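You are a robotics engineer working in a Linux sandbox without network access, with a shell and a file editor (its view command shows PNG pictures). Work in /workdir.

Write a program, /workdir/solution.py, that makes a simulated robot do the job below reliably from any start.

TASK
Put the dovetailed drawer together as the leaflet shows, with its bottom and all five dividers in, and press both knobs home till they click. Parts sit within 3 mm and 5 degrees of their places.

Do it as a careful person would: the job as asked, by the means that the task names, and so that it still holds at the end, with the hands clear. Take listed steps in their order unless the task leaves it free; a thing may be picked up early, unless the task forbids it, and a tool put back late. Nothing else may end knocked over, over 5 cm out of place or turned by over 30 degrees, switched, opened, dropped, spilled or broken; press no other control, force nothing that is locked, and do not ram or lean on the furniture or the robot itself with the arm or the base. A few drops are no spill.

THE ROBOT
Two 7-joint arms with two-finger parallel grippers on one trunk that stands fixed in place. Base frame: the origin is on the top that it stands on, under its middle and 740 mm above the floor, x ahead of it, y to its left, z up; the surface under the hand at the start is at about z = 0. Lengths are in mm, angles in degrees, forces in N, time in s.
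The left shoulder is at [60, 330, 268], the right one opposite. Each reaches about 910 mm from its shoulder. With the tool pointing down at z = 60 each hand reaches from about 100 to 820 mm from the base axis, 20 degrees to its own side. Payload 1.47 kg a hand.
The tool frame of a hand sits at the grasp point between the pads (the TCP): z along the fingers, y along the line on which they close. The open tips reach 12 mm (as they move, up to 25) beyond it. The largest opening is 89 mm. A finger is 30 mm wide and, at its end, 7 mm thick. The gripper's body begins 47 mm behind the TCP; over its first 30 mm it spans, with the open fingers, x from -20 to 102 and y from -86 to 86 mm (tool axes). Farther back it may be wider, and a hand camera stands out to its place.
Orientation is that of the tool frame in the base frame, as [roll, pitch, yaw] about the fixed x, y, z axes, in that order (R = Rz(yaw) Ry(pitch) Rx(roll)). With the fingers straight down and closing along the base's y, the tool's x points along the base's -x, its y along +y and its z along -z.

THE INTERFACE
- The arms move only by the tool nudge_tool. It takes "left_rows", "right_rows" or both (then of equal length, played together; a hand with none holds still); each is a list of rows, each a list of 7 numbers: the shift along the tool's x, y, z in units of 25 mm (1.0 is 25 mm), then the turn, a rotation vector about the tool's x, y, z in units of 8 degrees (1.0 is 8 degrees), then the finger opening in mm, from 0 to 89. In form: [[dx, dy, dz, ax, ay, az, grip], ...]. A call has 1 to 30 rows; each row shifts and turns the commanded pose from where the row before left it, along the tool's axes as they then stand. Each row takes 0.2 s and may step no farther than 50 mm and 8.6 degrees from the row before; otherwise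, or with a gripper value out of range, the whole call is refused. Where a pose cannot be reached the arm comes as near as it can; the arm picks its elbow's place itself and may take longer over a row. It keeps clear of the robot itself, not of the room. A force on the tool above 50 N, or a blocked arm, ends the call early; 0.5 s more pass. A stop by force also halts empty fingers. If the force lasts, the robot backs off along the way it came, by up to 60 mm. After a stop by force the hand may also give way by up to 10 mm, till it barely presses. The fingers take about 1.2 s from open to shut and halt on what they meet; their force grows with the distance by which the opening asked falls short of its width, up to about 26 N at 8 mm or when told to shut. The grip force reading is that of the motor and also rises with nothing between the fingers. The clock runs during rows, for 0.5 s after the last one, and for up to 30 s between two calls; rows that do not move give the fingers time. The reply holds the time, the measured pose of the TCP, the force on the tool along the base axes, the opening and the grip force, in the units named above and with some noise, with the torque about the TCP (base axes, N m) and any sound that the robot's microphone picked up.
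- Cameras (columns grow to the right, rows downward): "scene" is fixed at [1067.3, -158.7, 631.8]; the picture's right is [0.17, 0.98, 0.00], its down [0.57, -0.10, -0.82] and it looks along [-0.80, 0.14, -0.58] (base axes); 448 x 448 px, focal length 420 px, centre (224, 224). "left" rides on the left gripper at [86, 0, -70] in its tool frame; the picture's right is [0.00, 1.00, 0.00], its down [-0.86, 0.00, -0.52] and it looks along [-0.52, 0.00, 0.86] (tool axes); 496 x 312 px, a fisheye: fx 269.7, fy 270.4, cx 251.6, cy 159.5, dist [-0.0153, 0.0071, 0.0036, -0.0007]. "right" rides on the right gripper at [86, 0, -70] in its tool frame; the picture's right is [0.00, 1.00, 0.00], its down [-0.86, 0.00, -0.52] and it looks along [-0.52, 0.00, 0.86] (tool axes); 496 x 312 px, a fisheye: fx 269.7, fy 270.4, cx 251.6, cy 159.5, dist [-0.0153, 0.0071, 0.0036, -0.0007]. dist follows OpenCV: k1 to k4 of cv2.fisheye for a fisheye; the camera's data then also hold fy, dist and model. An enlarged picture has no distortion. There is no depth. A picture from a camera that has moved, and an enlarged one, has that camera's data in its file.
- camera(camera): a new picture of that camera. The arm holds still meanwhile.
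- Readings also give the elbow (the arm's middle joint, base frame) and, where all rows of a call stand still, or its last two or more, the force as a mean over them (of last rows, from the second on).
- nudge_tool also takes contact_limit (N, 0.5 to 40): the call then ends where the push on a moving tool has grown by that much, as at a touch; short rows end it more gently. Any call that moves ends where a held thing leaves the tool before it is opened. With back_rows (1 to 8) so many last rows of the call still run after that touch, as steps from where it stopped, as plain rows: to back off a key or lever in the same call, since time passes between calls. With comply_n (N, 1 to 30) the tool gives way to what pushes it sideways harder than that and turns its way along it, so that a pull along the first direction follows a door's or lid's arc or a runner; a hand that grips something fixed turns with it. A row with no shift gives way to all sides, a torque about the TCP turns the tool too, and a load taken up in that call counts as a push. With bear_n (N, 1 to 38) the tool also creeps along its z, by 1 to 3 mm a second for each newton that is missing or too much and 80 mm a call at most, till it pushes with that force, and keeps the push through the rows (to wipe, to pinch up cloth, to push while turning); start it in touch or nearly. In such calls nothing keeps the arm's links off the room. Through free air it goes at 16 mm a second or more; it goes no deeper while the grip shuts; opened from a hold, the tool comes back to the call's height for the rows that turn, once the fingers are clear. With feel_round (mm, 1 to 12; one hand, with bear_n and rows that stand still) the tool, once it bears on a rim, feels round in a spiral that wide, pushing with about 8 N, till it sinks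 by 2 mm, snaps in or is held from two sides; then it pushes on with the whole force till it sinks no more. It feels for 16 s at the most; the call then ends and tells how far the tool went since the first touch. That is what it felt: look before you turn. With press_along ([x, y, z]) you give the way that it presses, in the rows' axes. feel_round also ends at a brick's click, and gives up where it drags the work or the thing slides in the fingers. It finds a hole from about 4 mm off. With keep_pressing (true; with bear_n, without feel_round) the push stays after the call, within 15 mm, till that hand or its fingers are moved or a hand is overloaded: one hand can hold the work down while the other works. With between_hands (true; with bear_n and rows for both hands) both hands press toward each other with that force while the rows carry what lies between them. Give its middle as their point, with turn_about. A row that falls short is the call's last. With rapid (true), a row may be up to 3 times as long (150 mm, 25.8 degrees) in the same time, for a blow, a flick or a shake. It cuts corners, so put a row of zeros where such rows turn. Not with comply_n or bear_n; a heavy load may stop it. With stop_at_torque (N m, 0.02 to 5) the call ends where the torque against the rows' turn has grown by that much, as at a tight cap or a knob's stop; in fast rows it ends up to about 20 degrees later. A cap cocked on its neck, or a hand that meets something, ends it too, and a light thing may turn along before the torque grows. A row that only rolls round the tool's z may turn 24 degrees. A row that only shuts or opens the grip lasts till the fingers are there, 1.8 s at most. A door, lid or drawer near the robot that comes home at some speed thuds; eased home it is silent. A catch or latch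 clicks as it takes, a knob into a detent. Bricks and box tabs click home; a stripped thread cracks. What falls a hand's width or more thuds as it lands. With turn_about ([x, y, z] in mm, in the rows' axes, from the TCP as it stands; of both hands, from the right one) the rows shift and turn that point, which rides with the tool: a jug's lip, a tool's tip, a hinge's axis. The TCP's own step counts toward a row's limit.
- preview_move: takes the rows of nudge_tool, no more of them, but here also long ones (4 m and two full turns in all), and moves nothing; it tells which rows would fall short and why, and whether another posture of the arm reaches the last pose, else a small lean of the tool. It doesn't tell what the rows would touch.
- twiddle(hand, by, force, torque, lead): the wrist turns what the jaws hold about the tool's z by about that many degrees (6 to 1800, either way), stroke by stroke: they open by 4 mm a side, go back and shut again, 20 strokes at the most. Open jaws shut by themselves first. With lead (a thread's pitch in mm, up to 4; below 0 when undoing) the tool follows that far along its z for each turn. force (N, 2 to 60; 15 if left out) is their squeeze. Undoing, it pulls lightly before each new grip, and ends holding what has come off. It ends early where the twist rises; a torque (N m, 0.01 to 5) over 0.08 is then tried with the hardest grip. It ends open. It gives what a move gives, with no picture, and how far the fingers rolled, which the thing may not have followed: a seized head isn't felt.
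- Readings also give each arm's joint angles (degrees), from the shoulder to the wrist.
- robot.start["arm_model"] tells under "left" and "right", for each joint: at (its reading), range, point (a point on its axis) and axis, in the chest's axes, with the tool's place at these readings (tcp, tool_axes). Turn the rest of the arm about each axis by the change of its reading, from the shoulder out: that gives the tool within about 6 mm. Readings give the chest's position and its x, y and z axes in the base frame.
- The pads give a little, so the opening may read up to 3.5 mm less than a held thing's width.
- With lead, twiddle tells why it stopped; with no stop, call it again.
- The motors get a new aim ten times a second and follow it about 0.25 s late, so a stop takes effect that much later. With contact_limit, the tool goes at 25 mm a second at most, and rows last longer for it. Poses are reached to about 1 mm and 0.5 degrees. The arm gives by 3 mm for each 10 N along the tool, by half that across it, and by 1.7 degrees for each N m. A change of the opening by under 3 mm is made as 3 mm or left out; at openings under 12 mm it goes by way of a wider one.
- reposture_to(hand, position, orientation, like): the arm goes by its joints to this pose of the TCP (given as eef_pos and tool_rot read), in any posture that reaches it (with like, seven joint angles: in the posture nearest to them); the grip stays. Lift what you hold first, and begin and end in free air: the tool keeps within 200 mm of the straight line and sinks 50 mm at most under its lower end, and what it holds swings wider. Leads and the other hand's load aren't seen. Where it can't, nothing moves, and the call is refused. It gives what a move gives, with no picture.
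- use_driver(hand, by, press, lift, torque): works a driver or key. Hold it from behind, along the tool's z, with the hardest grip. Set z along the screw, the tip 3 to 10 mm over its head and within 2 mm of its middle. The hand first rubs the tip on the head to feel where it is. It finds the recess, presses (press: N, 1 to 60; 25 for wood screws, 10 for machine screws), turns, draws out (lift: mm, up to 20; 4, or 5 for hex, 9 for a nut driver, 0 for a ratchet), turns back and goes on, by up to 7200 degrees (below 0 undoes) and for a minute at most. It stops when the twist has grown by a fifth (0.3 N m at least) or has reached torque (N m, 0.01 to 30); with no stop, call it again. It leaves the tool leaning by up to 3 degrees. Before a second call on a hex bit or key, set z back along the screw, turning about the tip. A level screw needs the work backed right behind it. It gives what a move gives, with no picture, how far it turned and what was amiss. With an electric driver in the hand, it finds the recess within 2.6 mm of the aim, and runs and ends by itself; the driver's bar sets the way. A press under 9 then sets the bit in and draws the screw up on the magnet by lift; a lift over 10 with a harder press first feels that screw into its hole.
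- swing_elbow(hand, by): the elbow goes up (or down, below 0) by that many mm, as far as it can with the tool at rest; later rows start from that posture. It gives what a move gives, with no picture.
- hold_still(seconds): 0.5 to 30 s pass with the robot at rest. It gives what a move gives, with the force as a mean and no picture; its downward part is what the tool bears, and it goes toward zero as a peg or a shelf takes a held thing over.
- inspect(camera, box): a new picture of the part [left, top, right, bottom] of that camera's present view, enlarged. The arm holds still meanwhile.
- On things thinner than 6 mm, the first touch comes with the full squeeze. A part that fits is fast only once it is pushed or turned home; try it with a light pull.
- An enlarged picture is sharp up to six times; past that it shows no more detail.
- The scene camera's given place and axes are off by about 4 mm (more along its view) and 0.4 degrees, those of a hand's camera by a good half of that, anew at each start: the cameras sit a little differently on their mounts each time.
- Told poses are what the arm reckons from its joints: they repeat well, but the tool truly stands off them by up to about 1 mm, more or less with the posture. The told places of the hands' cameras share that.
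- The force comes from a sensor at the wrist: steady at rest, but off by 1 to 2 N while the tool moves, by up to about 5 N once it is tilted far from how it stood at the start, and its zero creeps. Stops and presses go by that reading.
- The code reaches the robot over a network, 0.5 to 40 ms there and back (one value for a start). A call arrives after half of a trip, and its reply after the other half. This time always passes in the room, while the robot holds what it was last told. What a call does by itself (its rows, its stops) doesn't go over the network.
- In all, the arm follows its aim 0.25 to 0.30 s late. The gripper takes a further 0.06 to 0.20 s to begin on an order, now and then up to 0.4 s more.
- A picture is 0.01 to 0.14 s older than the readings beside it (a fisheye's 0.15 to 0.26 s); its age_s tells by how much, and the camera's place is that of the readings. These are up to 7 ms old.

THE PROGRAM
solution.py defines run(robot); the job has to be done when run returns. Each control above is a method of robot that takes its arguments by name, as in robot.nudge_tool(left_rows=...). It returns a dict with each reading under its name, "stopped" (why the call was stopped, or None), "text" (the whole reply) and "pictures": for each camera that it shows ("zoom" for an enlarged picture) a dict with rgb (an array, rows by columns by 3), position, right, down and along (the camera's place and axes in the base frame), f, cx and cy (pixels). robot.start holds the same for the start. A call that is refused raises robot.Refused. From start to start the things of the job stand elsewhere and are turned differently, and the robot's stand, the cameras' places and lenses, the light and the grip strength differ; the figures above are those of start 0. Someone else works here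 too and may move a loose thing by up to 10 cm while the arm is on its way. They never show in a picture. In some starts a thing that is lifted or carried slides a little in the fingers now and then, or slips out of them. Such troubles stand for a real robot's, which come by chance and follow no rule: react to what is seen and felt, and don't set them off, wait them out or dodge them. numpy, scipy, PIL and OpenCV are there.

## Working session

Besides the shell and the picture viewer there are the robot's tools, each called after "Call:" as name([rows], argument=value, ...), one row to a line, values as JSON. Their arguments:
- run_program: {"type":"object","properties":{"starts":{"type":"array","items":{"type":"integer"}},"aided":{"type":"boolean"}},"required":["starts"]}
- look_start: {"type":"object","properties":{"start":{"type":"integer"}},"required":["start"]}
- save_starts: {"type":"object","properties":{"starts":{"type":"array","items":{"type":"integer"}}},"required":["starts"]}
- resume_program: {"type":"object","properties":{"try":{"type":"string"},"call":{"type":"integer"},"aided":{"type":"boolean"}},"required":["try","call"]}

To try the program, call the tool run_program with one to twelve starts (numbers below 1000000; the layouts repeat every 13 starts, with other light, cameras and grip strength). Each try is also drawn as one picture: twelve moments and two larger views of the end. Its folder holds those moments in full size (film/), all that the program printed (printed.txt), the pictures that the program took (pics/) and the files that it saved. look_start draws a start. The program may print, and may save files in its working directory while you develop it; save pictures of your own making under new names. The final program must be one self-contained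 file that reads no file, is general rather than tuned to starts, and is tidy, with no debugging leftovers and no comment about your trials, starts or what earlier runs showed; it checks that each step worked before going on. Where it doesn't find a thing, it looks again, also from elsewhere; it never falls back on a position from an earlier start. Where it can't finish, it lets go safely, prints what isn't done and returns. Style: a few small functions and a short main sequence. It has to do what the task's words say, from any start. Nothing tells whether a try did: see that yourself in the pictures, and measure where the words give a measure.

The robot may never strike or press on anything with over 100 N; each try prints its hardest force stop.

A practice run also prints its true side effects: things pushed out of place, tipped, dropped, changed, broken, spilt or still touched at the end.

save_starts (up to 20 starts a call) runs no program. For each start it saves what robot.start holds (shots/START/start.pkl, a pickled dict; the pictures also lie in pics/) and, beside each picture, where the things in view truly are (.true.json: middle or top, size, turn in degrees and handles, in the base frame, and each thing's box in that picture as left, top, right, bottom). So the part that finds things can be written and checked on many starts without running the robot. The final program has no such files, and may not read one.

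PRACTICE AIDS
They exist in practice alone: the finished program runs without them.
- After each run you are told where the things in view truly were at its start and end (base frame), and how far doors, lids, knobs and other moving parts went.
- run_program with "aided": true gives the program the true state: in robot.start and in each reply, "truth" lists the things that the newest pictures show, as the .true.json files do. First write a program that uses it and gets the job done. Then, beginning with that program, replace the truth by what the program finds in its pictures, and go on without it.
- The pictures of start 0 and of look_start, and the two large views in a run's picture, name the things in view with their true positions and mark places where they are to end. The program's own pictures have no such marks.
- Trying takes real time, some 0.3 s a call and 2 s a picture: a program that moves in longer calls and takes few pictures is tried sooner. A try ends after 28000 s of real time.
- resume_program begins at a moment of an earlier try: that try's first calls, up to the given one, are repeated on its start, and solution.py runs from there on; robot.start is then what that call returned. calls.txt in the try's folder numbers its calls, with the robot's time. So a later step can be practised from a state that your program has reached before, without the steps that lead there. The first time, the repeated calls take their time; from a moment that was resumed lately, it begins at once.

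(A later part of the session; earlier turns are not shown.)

```bash
cd /workdir; cat src/h_find.py src/i_job.py src/j_hands.py
```

```text
# ---------------------------------------------------------------- finding the parts

SURE = 0.5  # the share of its edges that has to be seen of a part
LOST = pose(x=-3000)
PITCH = 3
SPOTS = np.stack(np.meshgrid(np.arange(-150, 800, PITCH), np.arange(-650, 750, PITCH), 0, indexing="ij"), -1)[:, :, 0]


def ends(part, height=1, T=None):
    """Spots for enlarged pictures of the part's ends, at this share of its height."""
    T = part.world() if T is None else T
    if part.name == "knob":
        return [(apply(T, (15, 0, 0)), 60)]
    length, _, top = part.size
    return [(point, 60) for point in apply(T, [(x, 0, top * height) for x in (15 - length / 2, length / 2 - 15)])]


def wood_at(views, z, known):
    """A map of where wood is at the height z: there it shows in nearly all the views."""
    total, worst, count = np.zeros((3, *SPOTS.shape[:2]), np.float32)
    for view in views:
        wood = np.maximum(np.clip((view.warmth() - 0.12) / 0.3, 0, 1), view.picture["rgb"][..., 0] > 250)
        pixels = view.project((SPOTS + (0, 0, z)).reshape(-1, 3)).reshape(*total.shape, 2)
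        value = sample(wood.astype(np.float32), pixels)
        steep = norm(SPOTS - view.picture["position"], axis=2) < 1.6 * view.picture["position"][2]
        seen = view.inside(pixels) & steep & ~np.isnan(value)
        doubt = np.where(seen, (1 - value) ** 2, 0)
        total, worst, count = total + doubt, np.maximum(worst, doubt), count + seen
    wood = np.clip(1 - (total - 0.5 * worst * (count > 4)) / np.sqrt(count + 1) * 2, 0, 1) * np.minimum(count / 2, 1)
    for part in known:
        local = apply(inv(part.world()), SPOTS + (0, 0, z))
        for low, high in part.boxes:
            wood[((local > low - 6) & (local < high + 6)).all(-1)] = 0
    return wood


def bars(wood, length, width, count):
    """Poses of the strips in the map that are most like a lone bar of this size."""
    reach = int(np.hypot(length, width) / 2 / PITCH) + 10
    cells = np.moveaxis(np.indices((2 * reach + 1, 2 * reach + 1, 1))[..., 0] - reach, 0, -1) * PITCH
    scores, half = [], np.array([length, width]) / 2
    for yaw in range(0, 180, 3):
        x, y = (abs(apply(pose(rz=-yaw), cells)[..., :2]) - half).transpose(2, 0, 1)
        zones = ((x < -4) & (y < -1), 1), ((x < 0) & (abs(y - 12) < 3), -0.7), ((abs(x - 14) < 9) & (y < -1), -0.4)
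        scores.append(cv2.filter2D(wood, -1, sum(zone * weight / zone.sum() for zone, weight in zones)))
    best, yaws, found = np.max(scores, 0), np.argmax(scores, 0) * 3, []
    while len(found) < count and best.max() > 0.25:
        peak = np.unravel_index(np.argmax(best), best.shape)
        found.append(pose(*SPOTS[peak], rz=yaws[peak]))
        best[(abs(apply(inv(found[-1]), SPOTS)[..., :2]) < half + (0, 9)).all(-1)] = 0
    return found


def blobs(wood, count):
    """Poses of the patches in the map that are most like a lone thing of a knob's size."""
    score = ndimage.gaussian_filter(wood, 6 / PITCH) - 1.5 * ndimage.gaussian_filter(wood, 20 / PITCH)
    peaks = (score == ndimage.maximum_filter(score, 9)) & (score > 0.08)
    return [pose(*spot) for spot in SPOTS[peaks][np.argsort(-score[peaks])[:count]]]


def rests(part, fallen):
    """The ways in which the part may rest, as (pose, a height at which it shows as a bar, that bar's width)."""
    _, thickness, height = part.size
    if fallen:
        return [(pose(0, side * height / 2, thickness / 2, rx=side * 90), thickness, height) for side in (1, -1)]
    if part.name == "bottom":
        return [(pose(z=12 + height, rx=180), height, 10)]
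    return [(pose(z=12), height, 10) if thickness < 6 else (np.eye(4), height - 12, 10)]


def guesses(cell, views, part, fallen):
    """Where the part may be by the wood in the views, each as (level place, its pose on that place)."""
    known = [p for p in cell.parts if not p.rides(part)]
    if part.name == "knob":
        return [(T @ pose(rz=yaw), Knob.LYING) for T in blobs(wood_at(views, 12, known), 8) for yaw in range(0, 360, 45)]
    lead = next((p for p in cell.parts if p.parent is part), part)
    middle = apply(lead.local, lead.middle)
    ways = rests(part, fallen) if lead is part else [(pose(y=-middle[1]), middle[2] + lead.size[2] / 2 - 12, 10)]
    return [(T @ pose(rz=flip), rest) for rest, z, width in ways
            for T in bars(wood_at(views, z, known), lead.size[0], width, 5) for flip in (0, 180)]


Trial = namedtuple("Trial", "part local pivot share weight", defaults=[0, 0])


def try_out(cell, views, trial, search, rise=0):
    """Fit a part that is not yet found from a trial pose; rise is how unsure its height is."""
    part = trial.part
    part.local, part.pivot = trial.local, trial.pivot
    near = sorted(views, key=lambda view: norm(view.picture["position"] - trial.local[:3, 3]))[:8]
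    unsure = (4, 4, rise, 0, 0, 15) if part.name == "knob" else (5, 4, rise, 0, 0, 2)
    found = np.hstack(list(fit(near, cell.bodies, {part: unsure}, search).values()))
    local, part.local = raised(part.local, trial.local[2, 3] - part.local[2, 3]), LOST
    return trial._replace(local=local, share=share(found), weight=weight(found))


def locate(cell, parts, fallen=False, hunches=()):
    """Find these like parts in the wide views, and make sure of each from close by."""
    places = guesses(cell, cell.views, parts[0], fallen)
    trials = [Trial(part, T @ rest, rest) for part in parts for T, rest in places] + list(hunches)
    trials = [try_out(cell, cell.views, trial, 10) for trial in trials]
    for _ in range(3 + 2 * len(parts)):
        trials = [t for t in trials if t.part.local is LOST]
        best = max(trials, key=lambda t: t.share, default=None)
        if best is None or best.share < 0.25:
            break
        middle, yaw = apply(best.local, best.part.middle), yaw_of(best.local)
        here = [t for t in trials if norm(apply(t.local, t.part.middle) - middle) < 30]
        trials = [t for t in trials if not any(t is h for h in here)]
        arm = cell.gaze(cell.arms, middle, (yaw + 90, yaw - 90), (75, 55))
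        close = arm.look(*ends(best.part, T=best.local)) if arm else cell.views
        results = sorted((try_out(cell, close, t, 6, 3) for t in here), key=lambda t: -t.weight)
        best = results[0]
        results += [try_out(cell, close, best._replace(part=p), 4, 3) for p in parts if p.local is LOST]
        results += [try_out(cell, close, best._replace(local=pose(x, y) @ best.local), 6, 3)
                    for x, y in product((-9, 0, 9), repeat=2) if 0.4 < best.share < 0.75]
        print("LOCATE", best.part.name, middle[:2], round(best.share, 2), [f"{t.part.name[0]} {t.share:.2f} {t.weight:.0f}" for t in results[:3] + results[len(here):]])
        best = max(results, key=lambda t: t.weight)
        if best.share > (0.7 if best.part.name == "knob" else 0.6):
            best.part.local, best.part.pivot = best.local, best.pivot
            cell.close_views += close if arm else []


def calibrate(cell, boards):
    """Find how the cameras truly sit on the hands, from the same boards seen from many places."""
    free = {board: (2, 2, 0, 0, 0, 1) for board in boards if board.parent is None and board.local is not LOST}
    if free:
        free.update({arm.camera: (2.5, 2.5, 5, 0.3, 0.3, 0.3) for arm in cell.arms})
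        fit(cell.views + cell.close_views, cell.bodies, free, 6)


# ---------------------------------------------------------------- the drawer and where to build it

TILT = 40


class Kit:
    """The parts of the drawer, each with its seat in the drawer."""

    def __init__(self):
        self.drawer = Body("drawer", (232, 18, 62), local=LOST)
        self.front, self.back = make_front(), make_back()
        self.sides = [make_side("left side", -1), make_side("right side", 1)]
        self.rack, (self.bottom, *self.dividers) = make_rack()
        self.knobs = [Knob(), Knob()]
        self.boards = [self.front, *self.sides, self.back]
        self.parts = self.boards + [self.rack, self.bottom] + self.dividers + self.knobs
        seats = [pose(y=-9)] + [pose(x, SIDE_Y, rz=90) for x in (-SIDE_X, SIDE_X)] + [pose(0, BACK_Y, 12), None]
        seats += [pose(0, 0, 10, rx=-90)] + [pose(0, y, 12) for y in LONG_Y]
        seats += [pose(SHORT_X[k], np.mean(LONG_Y), 12, rz=90) for k in (1, 0, 2)]
        seats += [pose(x, -35.5, HOLE_Z, rz=90) for x in (-HOLE_X, HOLE_X)]
        for part, seat in zip(self.parts, seats):
            part.seat = seat
            part.local = LOST if part.parent is None else part.local


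def grasps(part):
    """Tool poses on the part with which it can be set in; the end of a board that lies under the camera stays in view."""
    if part.name == "knob":
        return holds(part)[:1]
    length, _, height = part.size
    shift = 0 if part.name == "front" else max(0, length / 2 - 76)
    depth = {"front": 31, "long divider": 18, "short divider": 18}.get(part.name, 22)
    flips = (0,) if "side" in part.name else (0, 180)
    return [pose(rz=flip) @ pose(-shift, 0, height + 25 - depth) @ DOWN for flip in flips]


def holds(part):
    """Tool poses on the part with which it can be taken from above, as it now stands or lies."""
    if part.name == "knob":
        ways = [(0, 0, -3, 14.6)] + [(lean, skew, -8 * np.sign(lean), 16) for lean in (25, -25, 45, -45) for skew in (0, 25, -25)
                                     if abs(lean) == 45 or not skew]
        return [inv(Knob.LYING) @ pose(z=12.9, ry=lean, rz=flip + skew) @ pose(shift, 0, height) @ DOWN
                for flip in (0, 180) for lean, skew, shift, height in ways]
    length, thickness, height = part.size
    found = grasps(part) + [pose(z=height, rx=180) @ grasp for grasp in grasps(part)]
    for end, face, flip in product((-1, 1), (90, -90), (0, 180)) if height < 80 else ():
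        over = max(tip_reach(height) + 0.7 - thickness / 2, 18)
        found.append(pose(end * (length / 2 - 18), 0, height / 2, rx=face) @ pose(z=over, rz=flip) @ DOWN)
    return [hold for hold in found if (part.world() @ hold)[2, 2] < -0.68]


def span(part, hold):
    """The part's width between the fingers."""
    return part.size[1 if abs(hold[1, 1]) > 0.7 else 2]


def seats(part):
    """The poses in the drawer that are equally right for the part."""
    alike = part.name not in ("front", "left side", "right side", "knob")
    return [part.seat, part.seat @ pose(rz=180)] if alike else [part.seat]


def tilted(site, angle):
    """The drawer's pose when it is tipped over the outer lower edge of its front."""
    return site @ pose(y=-18) @ pose(rx=angle) @ pose(y=18)


def backing(x):
    """The pose of the shut fingers that stand behind the back."""
    return pose(x, BACK_Y + 22, 43, rz=-90) @ DOWN


def pressing(knob, before):
    """The pose of the shut fingers that stand so far before the head of a seated knob."""
    return knob.seat @ pose(-24.5 - before, 0, 12) @ DOWN


def way_in(site, part, seat, grasp):
    """The tool's poses from the part's seat outward."""
    if part.name == "bottom":
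        return [tilted(site, TILT) @ pose(y=y) @ seat @ grasp for y in (0, 160)] + [
            tilted(site, TILT) @ pose(0, 175, 50) @ seat @ grasp]
    T = site @ seat @ grasp
    if part.name == "knob":
        out = site @ pose(y=-25) @ seat @ grasp
        return [T, out, raised(out, 110)]
    return [T, raised(T, 130)]


def way_up(part, hold):
    """The tool's poses from a hold to where it is free of the part, and the opening for that way."""
    T = part.world() @ hold
    return [T, T @ pose(z=-40 if part.name == "bottom" else -130)], span(part, hold) + (12 if part.name == "knob" else 18)


def helping(site, part, kit):
    """The ways in which the other hand can hold the drawer meanwhile, each as (poses, opening)."""
    if part.name == "bottom":
        holds = [kit.front.seat @ grasp for grasp in grasps(kit.front)]
        return [([tilted(site, TILT) @ T, site @ T, raised(site @ T, 130)], 36) for T in holds]
    if part.name == "knob":
        T = site @ backing(part.seat[0, 3])
        return [([T, raised(T, 130)], 0)]
    return []


def ways_to_pick(cell, part, bodies):
    """The usable holds of the part where it is, as (cost, arm, hold)."""
    others = [b for b in bodies if b is not part]
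    picks = [(arm.plan(*way_up(part, hold), bodies=others, other_q=arm.other.home)[0] + 20 * abs(hold[0, 1]), arm, hold)
             for arm in cell.arms for hold in holds(part)]
    return sorted((pick for pick in picks if pick[0] < HOPELESS), key=lambda pick: pick[0])


Way = namedtuple("Way", "cost picker hold arm grasp seat aid", defaults=[None] * 6)


def best_way(cell, kit, site, part, bodies, picks):
    """The cheapest way to bring the part to its seat; where the picker's hold won't do, the other hand takes over."""
    best = Way(HOPELESS)
    for (pick_cost, picker, hold), grasp in product(picks, grasps(part)):
        direct = np.less(gap(hold, grasp), (40, 40) if picker.held else (25, 12)).all()
        if pick_cost + 2 > best.cost or not direct and (part.name == "knob" or hold[:3, 2] @ grasp[:3, 2] > 0.5):
            continue
        arm, grasp = (picker, hold) if direct else (picker.other, grasp)
        aids = [(*arm.other.plan(poses, opening, bodies=[b for b in bodies if b is not kit.front], other_q=arm.home), poses)
                for poses, opening in helping(site, part, kit)] or [(0, [arm.other.home], None)]
        aid_cost, aid_path, aid = min(aids, key=lambda a: a[0])
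        for seat in seats(part) if pick_cost + aid_cost < best.cost else ():
            cost, _ = arm.plan(way_in(site, part, seat, grasp), part.size[1] + 6, bodies=bodies, other_q=aid_path[0])
            best = min(best, Way(pick_cost + aid_cost + cost, picker, hold, arm, grasp, seat, aid), key=lambda w: w.cost)
    return best


def free_room(cell, bodies):
    """A map of the distance to the table's edge, or to the nearest thing on it."""
    ground = cell.ground
    free = ground.table & (ground.height < 20) & ~ground.under(bodies, 5)
    return ground.CELL * (ndimage.distance_transform_edt(free) - ndimage.distance_transform_edt(~free))


def choose_site(cell, kit):
    """A free place for the drawer at which the arms can do every step."""
    fixed = [cell.stand, cell.top, kit.rack]
    standing = [p for p in kit.parts if p is not kit.front and p not in kit.knobs]
    patch = lambda xs, ys: np.array([(x, y, 0) for x in xs for y in ys], float)
    foot, ahead = patch(np.linspace(-112, 112, 9), np.linspace(-18, 146, 7)), patch((-70, -35, 0, 35, 70), (-70, -45, 165))
    now, later = free_room(cell, standing), free_room(cell, [kit.rack])
    middles, ranked = patch(range(100, 600, 20), range(-400, 420, 20)), []
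    for yaw in range(0, 360, 15):
        turn = pose(rz=yaw) @ pose(y=-64)
        room = cell.ground.at(now, middles[:, None] + apply(turn, foot)).min(1)
        spare = cell.ground.at(later, middles[:, None] + apply(turn, ahead)).min(1)
        knobs = sum((abs(apply(inv(turn), k.world()[:3, 3] - middles)[:, :2] - (0, 45)) < (145, 135)).all(1) for k in kit.knobs)
        wrists = [middles[:, None] + apply(turn, [(0, -s * 250 + 100, 0)]) for s in (1, -1)]
        reach = [[abs(norm(w[:, 0, :2] - arm.chain.point[0, :2], axis=1) - 330) for arm in cell.arms] for w in wrists]
        strain = np.minimum(reach[0][0] + reach[1][1], reach[0][1] + reach[1][0])
        cost = np.maximum(35 - room, 0) / 4 + np.maximum(15 - spare, 0) / 5 + 2 * knobs + strain / 80
        ranked += [(c, pose(*m) @ turn) for c, m in zip(cost[room > 10], middles[room > 10])]
    checks = [kit.bottom, kit.knobs[0], kit.knobs[1], *kit.sides, kit.back, kit.dividers[0], kit.dividers[-1], kit.front]
    scene = {p: fixed + (standing if p in kit.boards[:3] else kit.dividers if p is kit.bottom else []) for p in checks}
    picks = {p: ways_to_pick(cell, p, fixed) for p in checks if p not in kit.knobs}
    picks.update({k: [(0, arm, grasps(k)[0]) for arm in cell.arms] for k in kit.knobs})
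    best, tried = (np.inf, None), []
    for cost, site in sorted(ranked, key=lambda entry: entry[0]):
        if len(tried) == 14 or cost + 8 > best[0]:
            break
        if all(gap(site, T)[0] > 50 or gap(site, T)[1] > 25 for T in tried):
            tried.append(site)
            for part in checks:
                if cost < best[0] and picks[part]:
                    others = [b for b in scene[part] if b is not part]
                    cost += best_way(cell, kit, site, part, others, picks[part]).cost - picks[part][0][0]
            best = min(best, (cost, site), key=lambda entry: entry[0])
    if best[1] is None:
        raise Trouble("there is no room to build the drawer")
    return best[1]


def take_stock(cell, kit):
    """Survey the table, and find the drawer and every part that is not in it."""
    holders = [body for body in (kit.drawer, kit.rack) if any(part.parent is body for part in kit.parts)]
    groups = [[body] for body in holders] + [[kit.front], [kit.back], kit.sides, [kit.bottom], kit.dividers[:2],
                                             kit.dividers[2:], kit.knobs]
    groups = [loose for group in groups if (loose := [part for part in group if part.parent is None])]
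    hunches = [Trial(part, part.local, part.pivot) for group in groups for part in group if part.local is not LOST]
    for hunch in hunches:
        hunch.part.local = LOST
    cell.parts = kit.parts
    cell.survey()
    for fallen, group in product((False, True), groups):
        lost = [part for part in group if part.local is LOST]
        if lost:
            locate(cell, lost, fallen, [hunch for hunch in hunches if hunch.part in lost])
            if lost[0] in (kit.front, *kit.sides) and not hunches:
                calibrate(cell, kit.boards + [kit.rack])
    cell.ground = Ground(cell.room, cell.views, kit.parts)
    cell.choose_homes([(70, 290, 400), (45, 290, 400), (45, 220, 450), (25, 220, 450), (0, 220, 450), (0, 290, 400)])


# ---------------------------------------------------------------- handling

def in_hand(part):
    """How unsure the pose of a part between the fingers is."""
    return (1.5, 0.7, 1.5, 0, 4, 2) if part.name == "knob" else (2, 1, 2, 0.3, 1, 0.3)


def spot(arm, part, search):
    """Measure where a loose part stands."""
    unsure = {"knob": (3, 3, 0.7, 0, 0, 10), "bottom": (3, 1.5, 0.7, 3, 0, 1)}.get(part.name, (3, 3, 0.7, 0.3, 0, 1.5))
    before, upright = part.local, part.world()[2, 2]
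    if refit(arm.look(*ends(part, (1 + upright) / 2)), arm.cell.bodies, {part: unsure}, search)[part] < SURE:
        part.local = before
        raise Trouble(f"the {part.name} is not where it was")


def close_on(arm, part, hold):
    """Go the last way in to a hold, and shut the fingers on the part."""
    T = part.world() @ hold
    arm.move(T @ pose(z=-30))
    if not arm.move(T, step=3, contact_limit=5) and gap(T, arm.hand.local)[0] > 3:
        raise Trouble(f"the fingers meet something on their way to the {part.name}")
    offset = arm.steer(T, along=T[:3, 2])
    arm.move(grip=0, wait=1)
    if abs(arm.opening - span(part, hold)) > 3.5:
        raise Trouble(f"the fingers have missed the {part.name}")
    return offset


def take(arm, part):
    """Note that the part is now between the fingers, which have centred it."""
    part.attach(arm.hand)
    across = part.local[:3, 1 + np.argmax(abs(part.local[1, 1:3]))]
    square = np.eye(4)
    square[:3, :3] = Rotation.align_vectors([(0, np.sign(across[1]), 0)], [across])[0].as_matrix()
    part.local = pose(y=-apply(square @ part.local, part.middle)[1]) @ square @ part.local
    part.pivot, arm.held = pose(z=-14) @ part.local, part


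def let_go(arm, parent=None):
    part, arm.held = arm.held, None
    part.attach(parent)
    part.pivot = Knob.LYING if part.name == "knob" else pose(72, 0, -10) if "side" in part.name and parent else np.eye(4)
    arm.move(grip=arm.opening + 12, wait=1)


def pick(arm, part, hold):
    """Take the part and lift it."""
    way, opening = way_up(part, hold)
    arm.move(grip=opening, wait=1)
    arm.cell.go(arm, way, opening)
    spot(arm, part, 8)
    arm.move(part.world() @ hold @ pose(z=-36))
    spot(arm, part, 4)
    close_on(arm, part, hold)
    take(arm, part)
    clear = arm.aim @ inv(way[0]) @ way[1]
    if not (arm.move(arm.aim @ pose(z=-25), step=6) and arm.move(clear)):
        raise Trouble(f"the {part.name} does not come up")


def put_down(arm, goal):
    """Stand the held part on the table."""
    part = arm.held
    grasp = inv(part.local)
    arm.cell.go(arm, [goal @ grasp, raised(goal @ grasp, 130)], part.size[1] + 12)
    refit(arm.look(*ends(part)), arm.cell.bodies, {part: in_hand(part)}, 6, part)
    T = goal @ inv(part.local)
    arm.move(raised(T, 130), raised(T, 12))
    if arm.move(raised(T, -10), step=1.2, contact_limit=3):
        raise Trouble(f"the {part.name} did not meet the table")
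    let_go(arm)
    part.local = goal @ pose(*(inv(goal) @ part.local)[:2, 3])
    arm.move(raised(arm.aim, 130))
    spot(arm, part, 6)


def way_to_take(T):
    """The taker's poses from its grasp outward; from the last one it sees the face of the part."""
    return [T, T @ pose(z=-70), T @ pose(0, np.copysign(110, T[2, 1]), -70)]


def meeting(giver, grasp):
    """The posture in which the giver best offers its part for this grasp of the other hand."""
    part, taker, best = giver.held, giver.other, (HOPELESS, None)
    inward, lever = -90 * np.sign(giver.chain.point[0, 1]), apply(part.pivot, part.middle)
    for place, turn, dip, roll in product(((400, 0, 300), (330, 0, 400), (470, 0, 380)), (0, 35, -35), (0, 45), range(0, 360, 90)):
        T = pose(*place, rz=inward + turn) @ pose(ry=90 + dip) @ pose(rz=roll) @ pose(*-(part.local @ grasp)[:3, 3] / 2)
        U, twist = T @ part.local @ grasp, abs(np.cross(lever, T[2, :3])[1]) / 20
        if best[0] > 4 + twist and U[1, 2] * inward < 0 and U[2, 2] < 0.1:
            cost, path = giver.plan([T, T @ pose(z=-100)], giver.opening + 12, other_q=taker.home)
            if cost + twist < best[0]:
                cost += twist + taker.plan(way_to_take(U), part.size[1] + 18, other_q=path[0])[0]
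                best = min(best, (cost, path[0]), key=lambda entry: entry[0])
    return best[1]


def hand_over(giver, grasp):
    """Pass the held part to the other hand."""
    part, taker, cell = giver.held, giver.other, giver.cell
    cell.rest(taker)
    posture, opening = meeting(giver, grasp), part.size[1] + 18
    if posture is None or not giver.swing(posture):
        raise Trouble(f"the hands cannot meet with the {part.name}")
    taker.move(grip=opening, wait=1)
    cell.go(taker, way_to_take(part.world() @ grasp), opening)
    for back, search in ((70, 8), (36, 4), (36, 3)):
        if refit(taker.look(*ends(part)), cell.bodies, {part: (2, 2, 2, 0.5, 1, 0.5)}, search, part)[part] < SURE:
            raise Trouble(f"the {taker.name} hand does not see the {part.name}")
        taker.move(part.world() @ grasp @ pose(z=-back))
    close_on(taker, part, grasp)
    let_go(giver)
    take(taker, part)
    giver.move(giver.aim @ pose(z=-100))
```

```bash
cd /workdir; cat src/k_fit.py src/l_steps.py
```

```text
# ---------------------------------------------------------------- fitting a part into the drawer

def entry(part):
    """The shift from its seat at which the part is just clear of the drawer."""
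    return np.array({"bottom": (0, 148, 0), "knob": (0, -15, 0)}.get(part.name, (0, 0, 66 - part.seat[2, 3])))


def guide(kit, part, y):
    """The drawer's pose as it counts for the part at this distance from the front: the sides may splay or sag."""
    if part in kit.sides + kit.knobs:
        return kit.drawer.world()
    frames, y = [side.world() @ inv(side.seat) for side in kit.sides], np.clip(y, 0, 144)
    a, b = (apply(T, (x, y, 10)) for T, x in zip(frames, (-SIDE_X, SIDE_X)))
    weights = (1, np.inf) if part.name in ("bottom", "short divider") else (np.inf, 1)
    T = pose(*(a + b) / 2)
    T[:3, :3] = Rotation.align_vectors([b - a, frames[0][:3, 1] + frames[1][:3, 1]], np.eye(3)[:2], weights)[0].as_matrix()
    return T @ pose(0, -y, -10)


def misfit(kit, part, seat):
    """How far each corner of the part is from its place; the corners that a side carries count from that side."""
    places, carriers = apply(seat, part.corners()), [side.world() @ inv(side.seat) for side in kit.sides]
    frames = [kit.drawer.world()] * 2 if part in kit.sides + kit.knobs else carriers
    return np.where(places[:, :1] < 0, *[apply(inv(T) @ part.world(), part.corners()) for T in frames]) - places


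def sight(arm, kit, search, spots=(), loose=None):
    """Measure the drawer, and a held or loose part, in the same pictures; with the other hand's too if it looks on."""
    tipped, views = kit.drawer.parent is not None, arm.look(*spots)
    free = {kit.drawer: (1.5, 1.5, 1.5, 0.7, 0.4, 0.5) if tipped else (1.5, 1.5, 0.7, 0, 0, 0.5)}
    if arm.other.watching:
        free[arm.other.witness] = 1.5, 1.5, 1.5, 0.3, 0.3, 0.3
        views += arm.other.look(*spots, camera=arm.other.witness)
    for side in kit.sides:
        if side.parent is kit.drawer:
            free[side] = (0, 0, 0.7, 0.3, 1, 0.7) if tipped else (0, 0, 0, 0, 0, 0.2 if kit.back.parent is kit.drawer else 0.7)
    if loose:
        free[loose] = 0.5, 0.5, 2, 0, 1, 0.3
    if arm.held:
        free[arm.held] = in_hand(arm.held)
    seen = refit(views, arm.cell.bodies, free, search, arm.held)
    if arm.held and seen[arm.held] < SURE:
        raise Trouble(f"the {arm.held.name} is not to be seen between the fingers")
    if max(seen.get(board, 0) for board in kit.boards if board.parent is kit.drawer) < SURE:
        raise Trouble("the drawer is not where it was")
    if loose and seen[loose] < SURE:
        loose.attach(None)
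        raise Trouble(f"the {loose.name} is not in its seat")


class Corners:
    """Leads the two corners of a held sheet in by feel, one after the other, so gently that it does not turn in the fingers."""

    TOUCH = 0.9

    def __init__(self, line):
        self.line, self.arm, self.length = line, line.arm, line.part.size[0]
        self.flip = inv(line.part.seat) @ line.seat
        self.frame = line.place(line.start) @ self.flip
        self.shifts, self.loads = np.zeros((2, 2, 3))  # of each corner: along the sheet, through it and outward
        self.arm.move(wait=3)
        self.zero = np.array([self.arm.force, self.arm.torque])

    def change(self):
        """What the shifts do to the sheet, in its own axes."""
        _, swing, lean = np.degrees((self.shifts[1] - self.shifts[0]) / self.length)
        return self.flip @ pose(*self.shifts.mean(0), ry=-lean, rz=swing) @ self.flip

    def step(self):
        """Bring the corners to their shifts, and feel the load on each."""
        self.arm.move(self.line.offset @ self.frame @ self.flip @ self.change() @ inv(self.line.part.local), wait=1)
        force, torque = ([self.arm.force, self.arm.torque] - self.zero) @ self.frame[:3, :3]
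        moment = torque + np.cross(apply(inv(self.frame), self.arm.hand.local[:3, 3]), force)
        self.loads = force / 2 + np.outer((-1, 1), np.cross(moment, (1, 0, 0))) / self.length
        print("CORNER", self.shifts.ravel(), self.loads.ravel())

    def enter(self, k):
        """Lead corner k in; where it is stopped, slide it across till it drops. The first corner makes room for the second."""
        middle = self.shifts[k, 1]
        for first, last in ((-0.5, 3.5), (-4, 0.5)):
            self.shifts[k:, 1], self.shifts[k, 2] = middle + first, -1
            while self.shifts[k, 1] < middle + last:
                self.step()
                if k and self.loads[:, 0].sum() < self.TOUCH and self.shifts[0, 0] > -2:
                    self.shifts[:, 0] -= 0.5
                if self.loads[k, 2] > self.TOUCH:
                    self.shifts[k:, 1] += 0.6
                elif self.shifts[k, 2] > -10:
                    self.shifts[k, 2] -= 1
                else:
                    return True
            self.shifts[k, 2] = -1
            self.step()
        return False

    def lead_in(self, inset):
        """Returns whether both corners are in; the sheet's pose in the hand is then corrected by what was felt."""
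        self.shifts[:, 0] = inset
        if not (self.enter(0) and self.enter(1)):
            return False
        for _ in range(3):
            self.shifts[:, 0] += np.clip(0.25 * self.loads[:, 0].sum() - 0.4 * self.shifts[0, 0], -0.7, 0.7)
            self.shifts[:, 1] += 0.4 * self.loads[:, 1]
            self.step()
        self.shifts[:, 2] = 0
        self.line.part.local = self.line.part.local @ inv(self.change())
        return True


class Insertion:
    """The line along which the held part goes into its seat; places on it count in mm before the seat."""

    def __init__(self, arm, kit, seat):
        self.arm, self.kit, self.seat, self.part = arm, kit, seat, arm.held
        self.start = norm(entry(self.part))
        self.out, self.offset = entry(self.part) / self.start, np.eye(4)
        if not self.go(self.start + 12, 5, contact_limit=7):
            raise Trouble(f"the {self.part.name} meets something on its way")

    def place(self, before):
        T = pose(*self.out * before) @ self.seat
        return guide(self.kit, self.part, T[1, 3]) @ T

    def outward(self):
        return self.kit.drawer.world()[:3, :3] @ self.out

    def standing(self):
        """How far before its seat each corner of the part is, and how far the worst is off its line."""
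        errors = misfit(self.kit, self.part, self.seat)
        return errors @ self.out, abs(errors - np.outer(errors @ self.out, self.out)).max()

    def go(self, before, step, **options):
        return self.arm.move(self.offset @ self.place(before) @ inv(self.part.local), step=step, **options)

    def back_out(self, spare):
        self.arm.move(pose(*self.outward() * (self.start + spare - self.standing()[0].min())) @ self.arm.aim, step=4)

    def line_up(self):
        """Stand the part just before the entry, by what the cameras see of both."""
        for search in (4, 0, 0):
            sight(self.arm, self.kit, search, ends(self.part, 0))
            lead = apply(self.part.local, (29, 0, 0) if self.part in self.kit.knobs else (0, 0, 0))
            T = self.place(self.start) @ inv(self.part.local)
            change = norm(apply(T, lead) - apply(self.arm.hand.local, lead))
            self.offset = self.arm.steer(T, lead, self.outward())
            if change < 1.5 and not search:
                break

    def feel(self):
        """Bear lightly where the part has caught, and go from side to side. Returns whether it has sunk."""
        caught = self.standing()[0].mean()
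        for along, width in ((0, 1.6), (0, 2.4), (1, 2.4), (0, 3.2)):
            T = self.arm.aim
            self.arm.move(T @ pose(along, width), T @ pose(-along, -width), T, step=0.45, bear_n=3)
            print("FEEL", round(caught, 1), self.standing()[0].mean().round(1), self.arm.force)
            if self.standing()[0].mean() < caught - 2:
                return True
        return False

    def push(self):
        """Go on to the seat, and look. Returns whether the part got there."""
        knob = self.part in self.kit.knobs
        for _ in range(2 if knob else 3):
            self.go(-8, 1.2, contact_limit=10 if knob else 5)
            sight(self.arm, self.kit, 4, ends(self.part))
            left, astray = self.standing()
            print("LEFT", self.part.name, left[[0, 4]], astray.round(1))
            if left.mean() < 3 and astray < 3.5:
                return True
            if not (knob or self.feel()):
                break
        return False

    def slide_home(self):
        """Bring the lined-up part into its seat and let go of it; where it catches, back out and line it up afresh."""
        sheet = self.part.size[1] < 6
        try:
            for inset in (1.4, 2.4, 0.6):
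                if (not sheet or Corners(self).lead_in(inset)) and self.push():
                    let_go(self.arm, self.kit.drawer)
                    return self.assume_home()
                self.back_out(4)
                self.line_up()
            raise Trouble(f"the {self.part.name} does not go in")
        finally:
            if self.arm.held:
                self.back_out(15)

    def assume_home(self):
        self.part.local = inv(self.kit.drawer.world()) @ self.place(0)

    def make_sure(self):
        """Look whether the board that was let go is home; where an end stands out, press it with the shut fingers."""
        arm, part = self.arm, self.part
        arm.move(arm.aim @ pose(z=-60), step=10)
        above = arm.aim
        for _ in range(4):
            sight(arm, self.kit, 4, ends(part), part)
            proud, astray = self.standing()
            print("PROUD", part.name, proud[[1, 5]], astray.round(1))
            if proud.max() < 2.2 and astray < 4.5:
                return self.assume_home()
            flip = 0 if above[:3, 0] @ part.world()[:3, 0] < 0 else 180
            T = part.world() @ pose(0.55 * part.corners()[np.argmax(proud), 0], 0, part.size[2] + 25, rz=flip) @ DOWN
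            arm.move(T @ pose(z=-8), grip=0, wait=4)
            arm.move(T @ pose(z=proud.max() + 6), step=1.2, contact_limit=12)
            arm.move(T @ pose(z=-8), above)
            self.assume_home()
        part.attach(None)
        raise Trouble(f"the {part.name} does not go home")


# ---------------------------------------------------------------- the steps of the leaflet

def fetch(cell, kit, part):
    """Get the part into a hand that can bring it to its seat."""
    def plan():
        bodies = [b for b in cell.bodies if b is not part]
        picks = [(0, arm, inv(part.local)) for arm in cell.arms if arm.held is part] or ways_to_pick(cell, part, bodies)
        return best_way(cell, kit, kit.drawer.world(), part, bodies, picks)

    if part.world()[0, 3] < -2000 or kit.drawer.local is LOST:
        raise Trouble(f"the {'drawer' if kit.drawer.local is LOST else part.name} is not to be seen")
    way = plan()
    if way.cost > 30 and part in kit.knobs and part.parent is None:
        relay(cell, kit, part)
        way = plan()
    if way.arm is None:
        raise Trouble(f"no arm can bring the {part.name} to its place")
    if not way.picker.held:
        pick(way.picker, part, way.hold)
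    if way.picker is not way.arm:
        hand_over(way.picker, way.grasp)
    return way


def free_places(cell, kit, part, arm):
    """Places on the table with room for the part, handy for this arm, and the bodies that are in the way there."""
    site = Body("site", boxes=[((-116, -75, 0), (116, 150, 62))], local=kit.drawer.world())
    others = [p for p in cell.parts if p is not part] + [site]
    spots = cell.ground.SPOTS[::4, ::4].reshape(-1, 3)
    lack = np.maximum(part.size[0] / 2 + 30 - cell.ground.at(free_room(cell, others), spots), 0)
    order = np.argsort(10 * lack + norm(spots - (380, 0.4 * arm.chain.point[0, 1], 0), axis=1))
    places = [pose(*spot, rz=yaw_of(site.local) + 90 + yaw) for spot in spots[order[:8]] for yaw in (0, 60, -60)]
    return places, others + [cell.stand, cell.top]


def relay(cell, kit, knob):
    """Lay a knob at a free spot from which it can be taken to its hole."""
    upright = grasps(knob)[0]
    user = best_way(cell, kit, kit.drawer.world(), knob, [cell.stand, cell.top], [(0, arm, upright) for arm in cell.arms]).arm
    places, bodies = free_places(cell, kit, knob, user or cell.arms[0])
    picks, best = ways_to_pick(cell, knob, bodies[:-3] + bodies[-2:])[:3], (HOPELESS, None, None, None)
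    for goal in (place @ Knob.LYING for place in places):
        cost = lambda arm, hold: arm.plan([goal @ hold, raised(goal @ hold, 130)], 37, bodies=bodies, other_q=arm.other.home)[0]
        if user and picks and best[0] > 5 + picks[0][0] and (later := cost(user, upright)) < 10:
            best = min([best] + [(later + now + cost(arm, hold), arm, hold, goal) for now, arm, hold in picks], key=lambda b: b[0])
    _, arm, hold, goal = best
    if arm is None:
        raise Trouble("a knob lies where no arm can take it")
    pick(arm, knob, hold)
    put_down(arm, goal)


def set_aside(cell, kit, arm):
    """Put the held part down at a free spot."""
    part = arm.held
    places, bodies = free_places(cell, kit, part, arm)
    level = raised(DOWN, -apply(DOWN @ part.local, part.corners())[:, 2].min())
    T = min((place @ level for place in places), key=lambda T: arm.plan([T, raised(T, 130)], arm.opening + 12, bodies=bodies)[0])
    put_down(arm, T @ part.local)


def stand_front(cell, kit, front):
    if front.local is not LOST and front.parent is None:
        kit.drawer.local = choose_site(cell, kit)
        for knob in kit.knobs:
            if (abs(apply(inv(kit.drawer.local), knob.world()[:3, 3])[:2] - (0, 45)) < (145, 135)).all():
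                relay(cell, kit, knob)
    put_down(fetch(cell, kit, front).arm, kit.drawer.world() @ front.seat)
    kit.drawer.local = front.world() @ inv(front.seat)
    front.attach(kit.drawer)


def approach(cell, kit, part):
    """Fetch a part and line it up with its seat, while the other hand's camera looks on. Returns its line of insertion."""
    way, site = fetch(cell, kit, part), kit.drawer.world()
    cell.go(way.arm, way_in(site, part, way.seat, inv(part.local)), part.size[1] + 6)
    sight(way.arm, kit, 6)
    line = Insertion(way.arm, kit, way.seat)
    T = line.place(0)
    if part in kit.knobs:
        cell.watch(way.arm, apply(T, (10, 0, 0)), (yaw_of(T) - 75, yaw_of(T) + 75))
    else:
        cell.watch(way.arm, T[:3, 3] * (1, 1, 0) + (0, 0, 65), (yaw_of(T) + 90, yaw_of(T) - 90))
    line.line_up()
    return line


def drop_in(cell, kit, part):
    line = approach(cell, kit, part)
    line.slide_home()
    line.make_sure()
    line.arm.move(raised(line.arm.aim, 70))


@contextmanager
def tipped_up(holder, kit, grasp):
    """Hold the drawer by its front with its rear raised, so that a hand can come level with the grooves."""
    sight(holder, kit, 5)
    site, offset = kit.drawer.world(), close_on(holder, kit.front, grasp)
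    kit.drawer.attach(holder.hand)
    holder.watching, holder.held, holder.witness.local = True, kit.drawer, np.eye(4)
    arc = [offset @ tilted(site, angle) @ kit.front.seat @ grasp for angle in range(0, TILT + 1, 2)]
    try:
        if not holder.move(*arc):
            raise Trouble("the drawer cannot be tipped")
        for side in kit.sides:
            side.local = side.local @ inv(side.pivot) @ pose(ry=2) @ side.pivot
        yield
    finally:
        holder.other.move(holder.other.aim @ pose(z=-15), raised(holder.other.aim @ pose(z=-15), 60))
        holder.move(*[T for T in arc[::-1] if gap(T, arc[0])[1] < gap(holder.aim, arc[0])[1] + 1])
        holder.watching, holder.held, kit.drawer.parent, kit.drawer.local = False, None, None, site
        for side in kit.sides:
            side.local = side.seat
        holder.move(grip=32, wait=1)
        holder.move(raised(holder.aim, 130))


def slide_in_bottom(cell, kit, bottom):
    way, site = fetch(cell, kit, bottom), kit.drawer.world()
    arm, holder = way.arm, way.arm.other
    cell.go(arm, way_in(site, bottom, way.seat, inv(bottom.local)), 12)
    holder.move(grip=36, wait=1)
    cell.go(holder, way.aid, 36, without=kit.front)
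    with tipped_up(holder, kit, inv(site @ kit.front.seat) @ way.aid[1]):
        for search in (6, 3):
            sight(arm, kit, search, [(apply(side.world(), (76, 0, 25)), 80) for side in kit.sides])
        line = Insertion(arm, kit, way.seat)
        line.line_up()
        line.slide_home()
        line.make_sure()
    bottom.local = way.seat
    sight(holder, kit, 5)


def brace(arm, kit, knob):
    """Stand the shut fingers behind the back, in line with the knob."""
    site, T = kit.drawer.local, backing(knob.seat[0, 3])
    arm.move(grip=0, wait=1)
    arm.cell.go(arm, [site @ T, raised(site @ T, 130)], 0)
    sight(arm, kit, 4)
    T, kit.drawer.local = kit.drawer.local @ T, site
    arm.move(raised(T, 60) @ pose(x=4))
    if not arm.move(T @ pose(x=4), step=4, contact_limit=6):
        raise Trouble("there is no room behind the drawer")
    arm.move(T)


def press(arm, kit, knob):
    """Press the knob that sits in its hole with the shut fingers, till it clicks."""
    site = kit.drawer.world()
    for force in (24, 32, 38, 38):
        arm.move(site @ pressing(knob, 14), step=4)
        if arm.clicked:
            break
        arm.move(grip=0, wait=1)
        if arm.move(site @ pressing(knob, -22), step=1.5, contact_limit=force):
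            knob.attach(None)
            raise Trouble("a knob is not in its hole")
        print("KNOB", force, arm.clicked, (inv(site @ pressing(knob, 0)) @ arm.hand.local)[:3, 3])
    knob.pressed = arm.clicked
    for hand, back, up in ((arm, 10, 110), (arm.other, 6, 130)):
        hand.move(hand.aim @ pose(back), raised(hand.aim @ pose(back), up))


def set_knob(cell, kit, knob):
    """Put the knob in its hole and press it home, against the other hand."""
    line = approach(cell, kit, knob)
    brace(line.arm.other, kit, knob)
    line.arm.clicked = False
    line.slide_home()
    press(line.arm, kit, knob)


def press_again(cell, kit, knob):
    """Press home a knob that has been left in its hole."""
    site, bodies = kit.drawer.world(), [b for b in cell.bodies if b is not knob]
    arm = best_way(cell, kit, site, knob, bodies, [(0, a, grasps(knob)[0]) for a in cell.arms]).arm or cell.arms[0]
    brace(arm.other, kit, knob)
    cell.go(arm, [site @ pressing(knob, 0), site @ pressing(knob, 14), raised(site @ pressing(knob, 14), 110)], 0, alone=False)
    sight(arm, kit, 5)
    arm.move(kit.drawer.world() @ pressing(knob, 14))
    arm.clicked = False
    press(arm, kit, knob)


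# ---------------------------------------------------------------- the job

def leaflet(kit):
    """The steps in their order, each with its part."""
    return ([(stand_front, kit.front)] + [(drop_in, side) for side in kit.sides] + [(slide_in_bottom, kit.bottom)]
            + [(drop_in, part) for part in [kit.back] + kit.dividers] + [(set_knob, knob) for knob in kit.knobs])


def assemble(cell, kit):
    """Do the steps that are still to be done."""
    for step, part in leaflet(kit):
        if part.parent is not kit.drawer:
            step(cell, kit, part)
        elif part in kit.knobs and not part.pressed:
            press_again(cell, kit, part)


def stand_clear(cell):
    """Draw both hands back from the work, and rest the arms."""
    for arm in sorted(cell.arms, key=lambda arm: arm.held is not None):
        if not arm.held and arm.grip < arm.opening - 3:
            arm.move(grip=min(arm.opening + 12, 89), wait=1)
        if arm.aim[2, 3] < 170 or arm.aim[2, 2] > -0.5:
            arm.move(arm.aim @ pose(z=-100), step=15)
    for arm in sorted(cell.arms, key=lambda arm: -arm.aim[2, 3]):
        cell.rest(arm)


def prepare(cell, kit, setbacks):
    """Make ready for another go: a held part gets a few tries, else everything is looked for afresh."""
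    if setbacks:
        stand_clear(cell)
    for arm in cell.arms:
        if arm.held and arm.held is not kit.bottom and setbacks[-3:] == [arm.held] * 3:
            set_aside(cell, kit, arm)
    if not any(arm.held for arm in cell.arms):
        take_stock(cell, kit)


def finish(cell, kit):
    """Put down what is still held, take the hands clear and say what is not done."""
    for _ in range(3):
        try:
            stand_clear(cell)
            for arm in (arm for arm in cell.arms if arm.held):
                set_aside(cell, kit, arm)
                cell.rest(arm)
            break
        except (Trouble, cell.robot.Refused) as trouble:
            print(f"Setback: {trouble}.")
    missing = [p.name for _, p in leaflet(kit) if p.parent is not kit.drawer or p in kit.knobs and not p.pressed]
    print(f"Not done: {', '.join(missing)}." if missing else "The drawer is together, and both knobs are home.")


def run(robot):
    cell, kit, setbacks = Cell(robot), Kit(), []
    while len(setbacks) < 10:
        try:
            prepare(cell, kit, setbacks)
            assemble(cell, kit)
            break
        except (Trouble, robot.Refused) as trouble:
            print(f"Setback: {trouble}.")
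            setbacks.append(cell.arms[0].held or cell.arms[1].held)
    finish(cell, kit)
```

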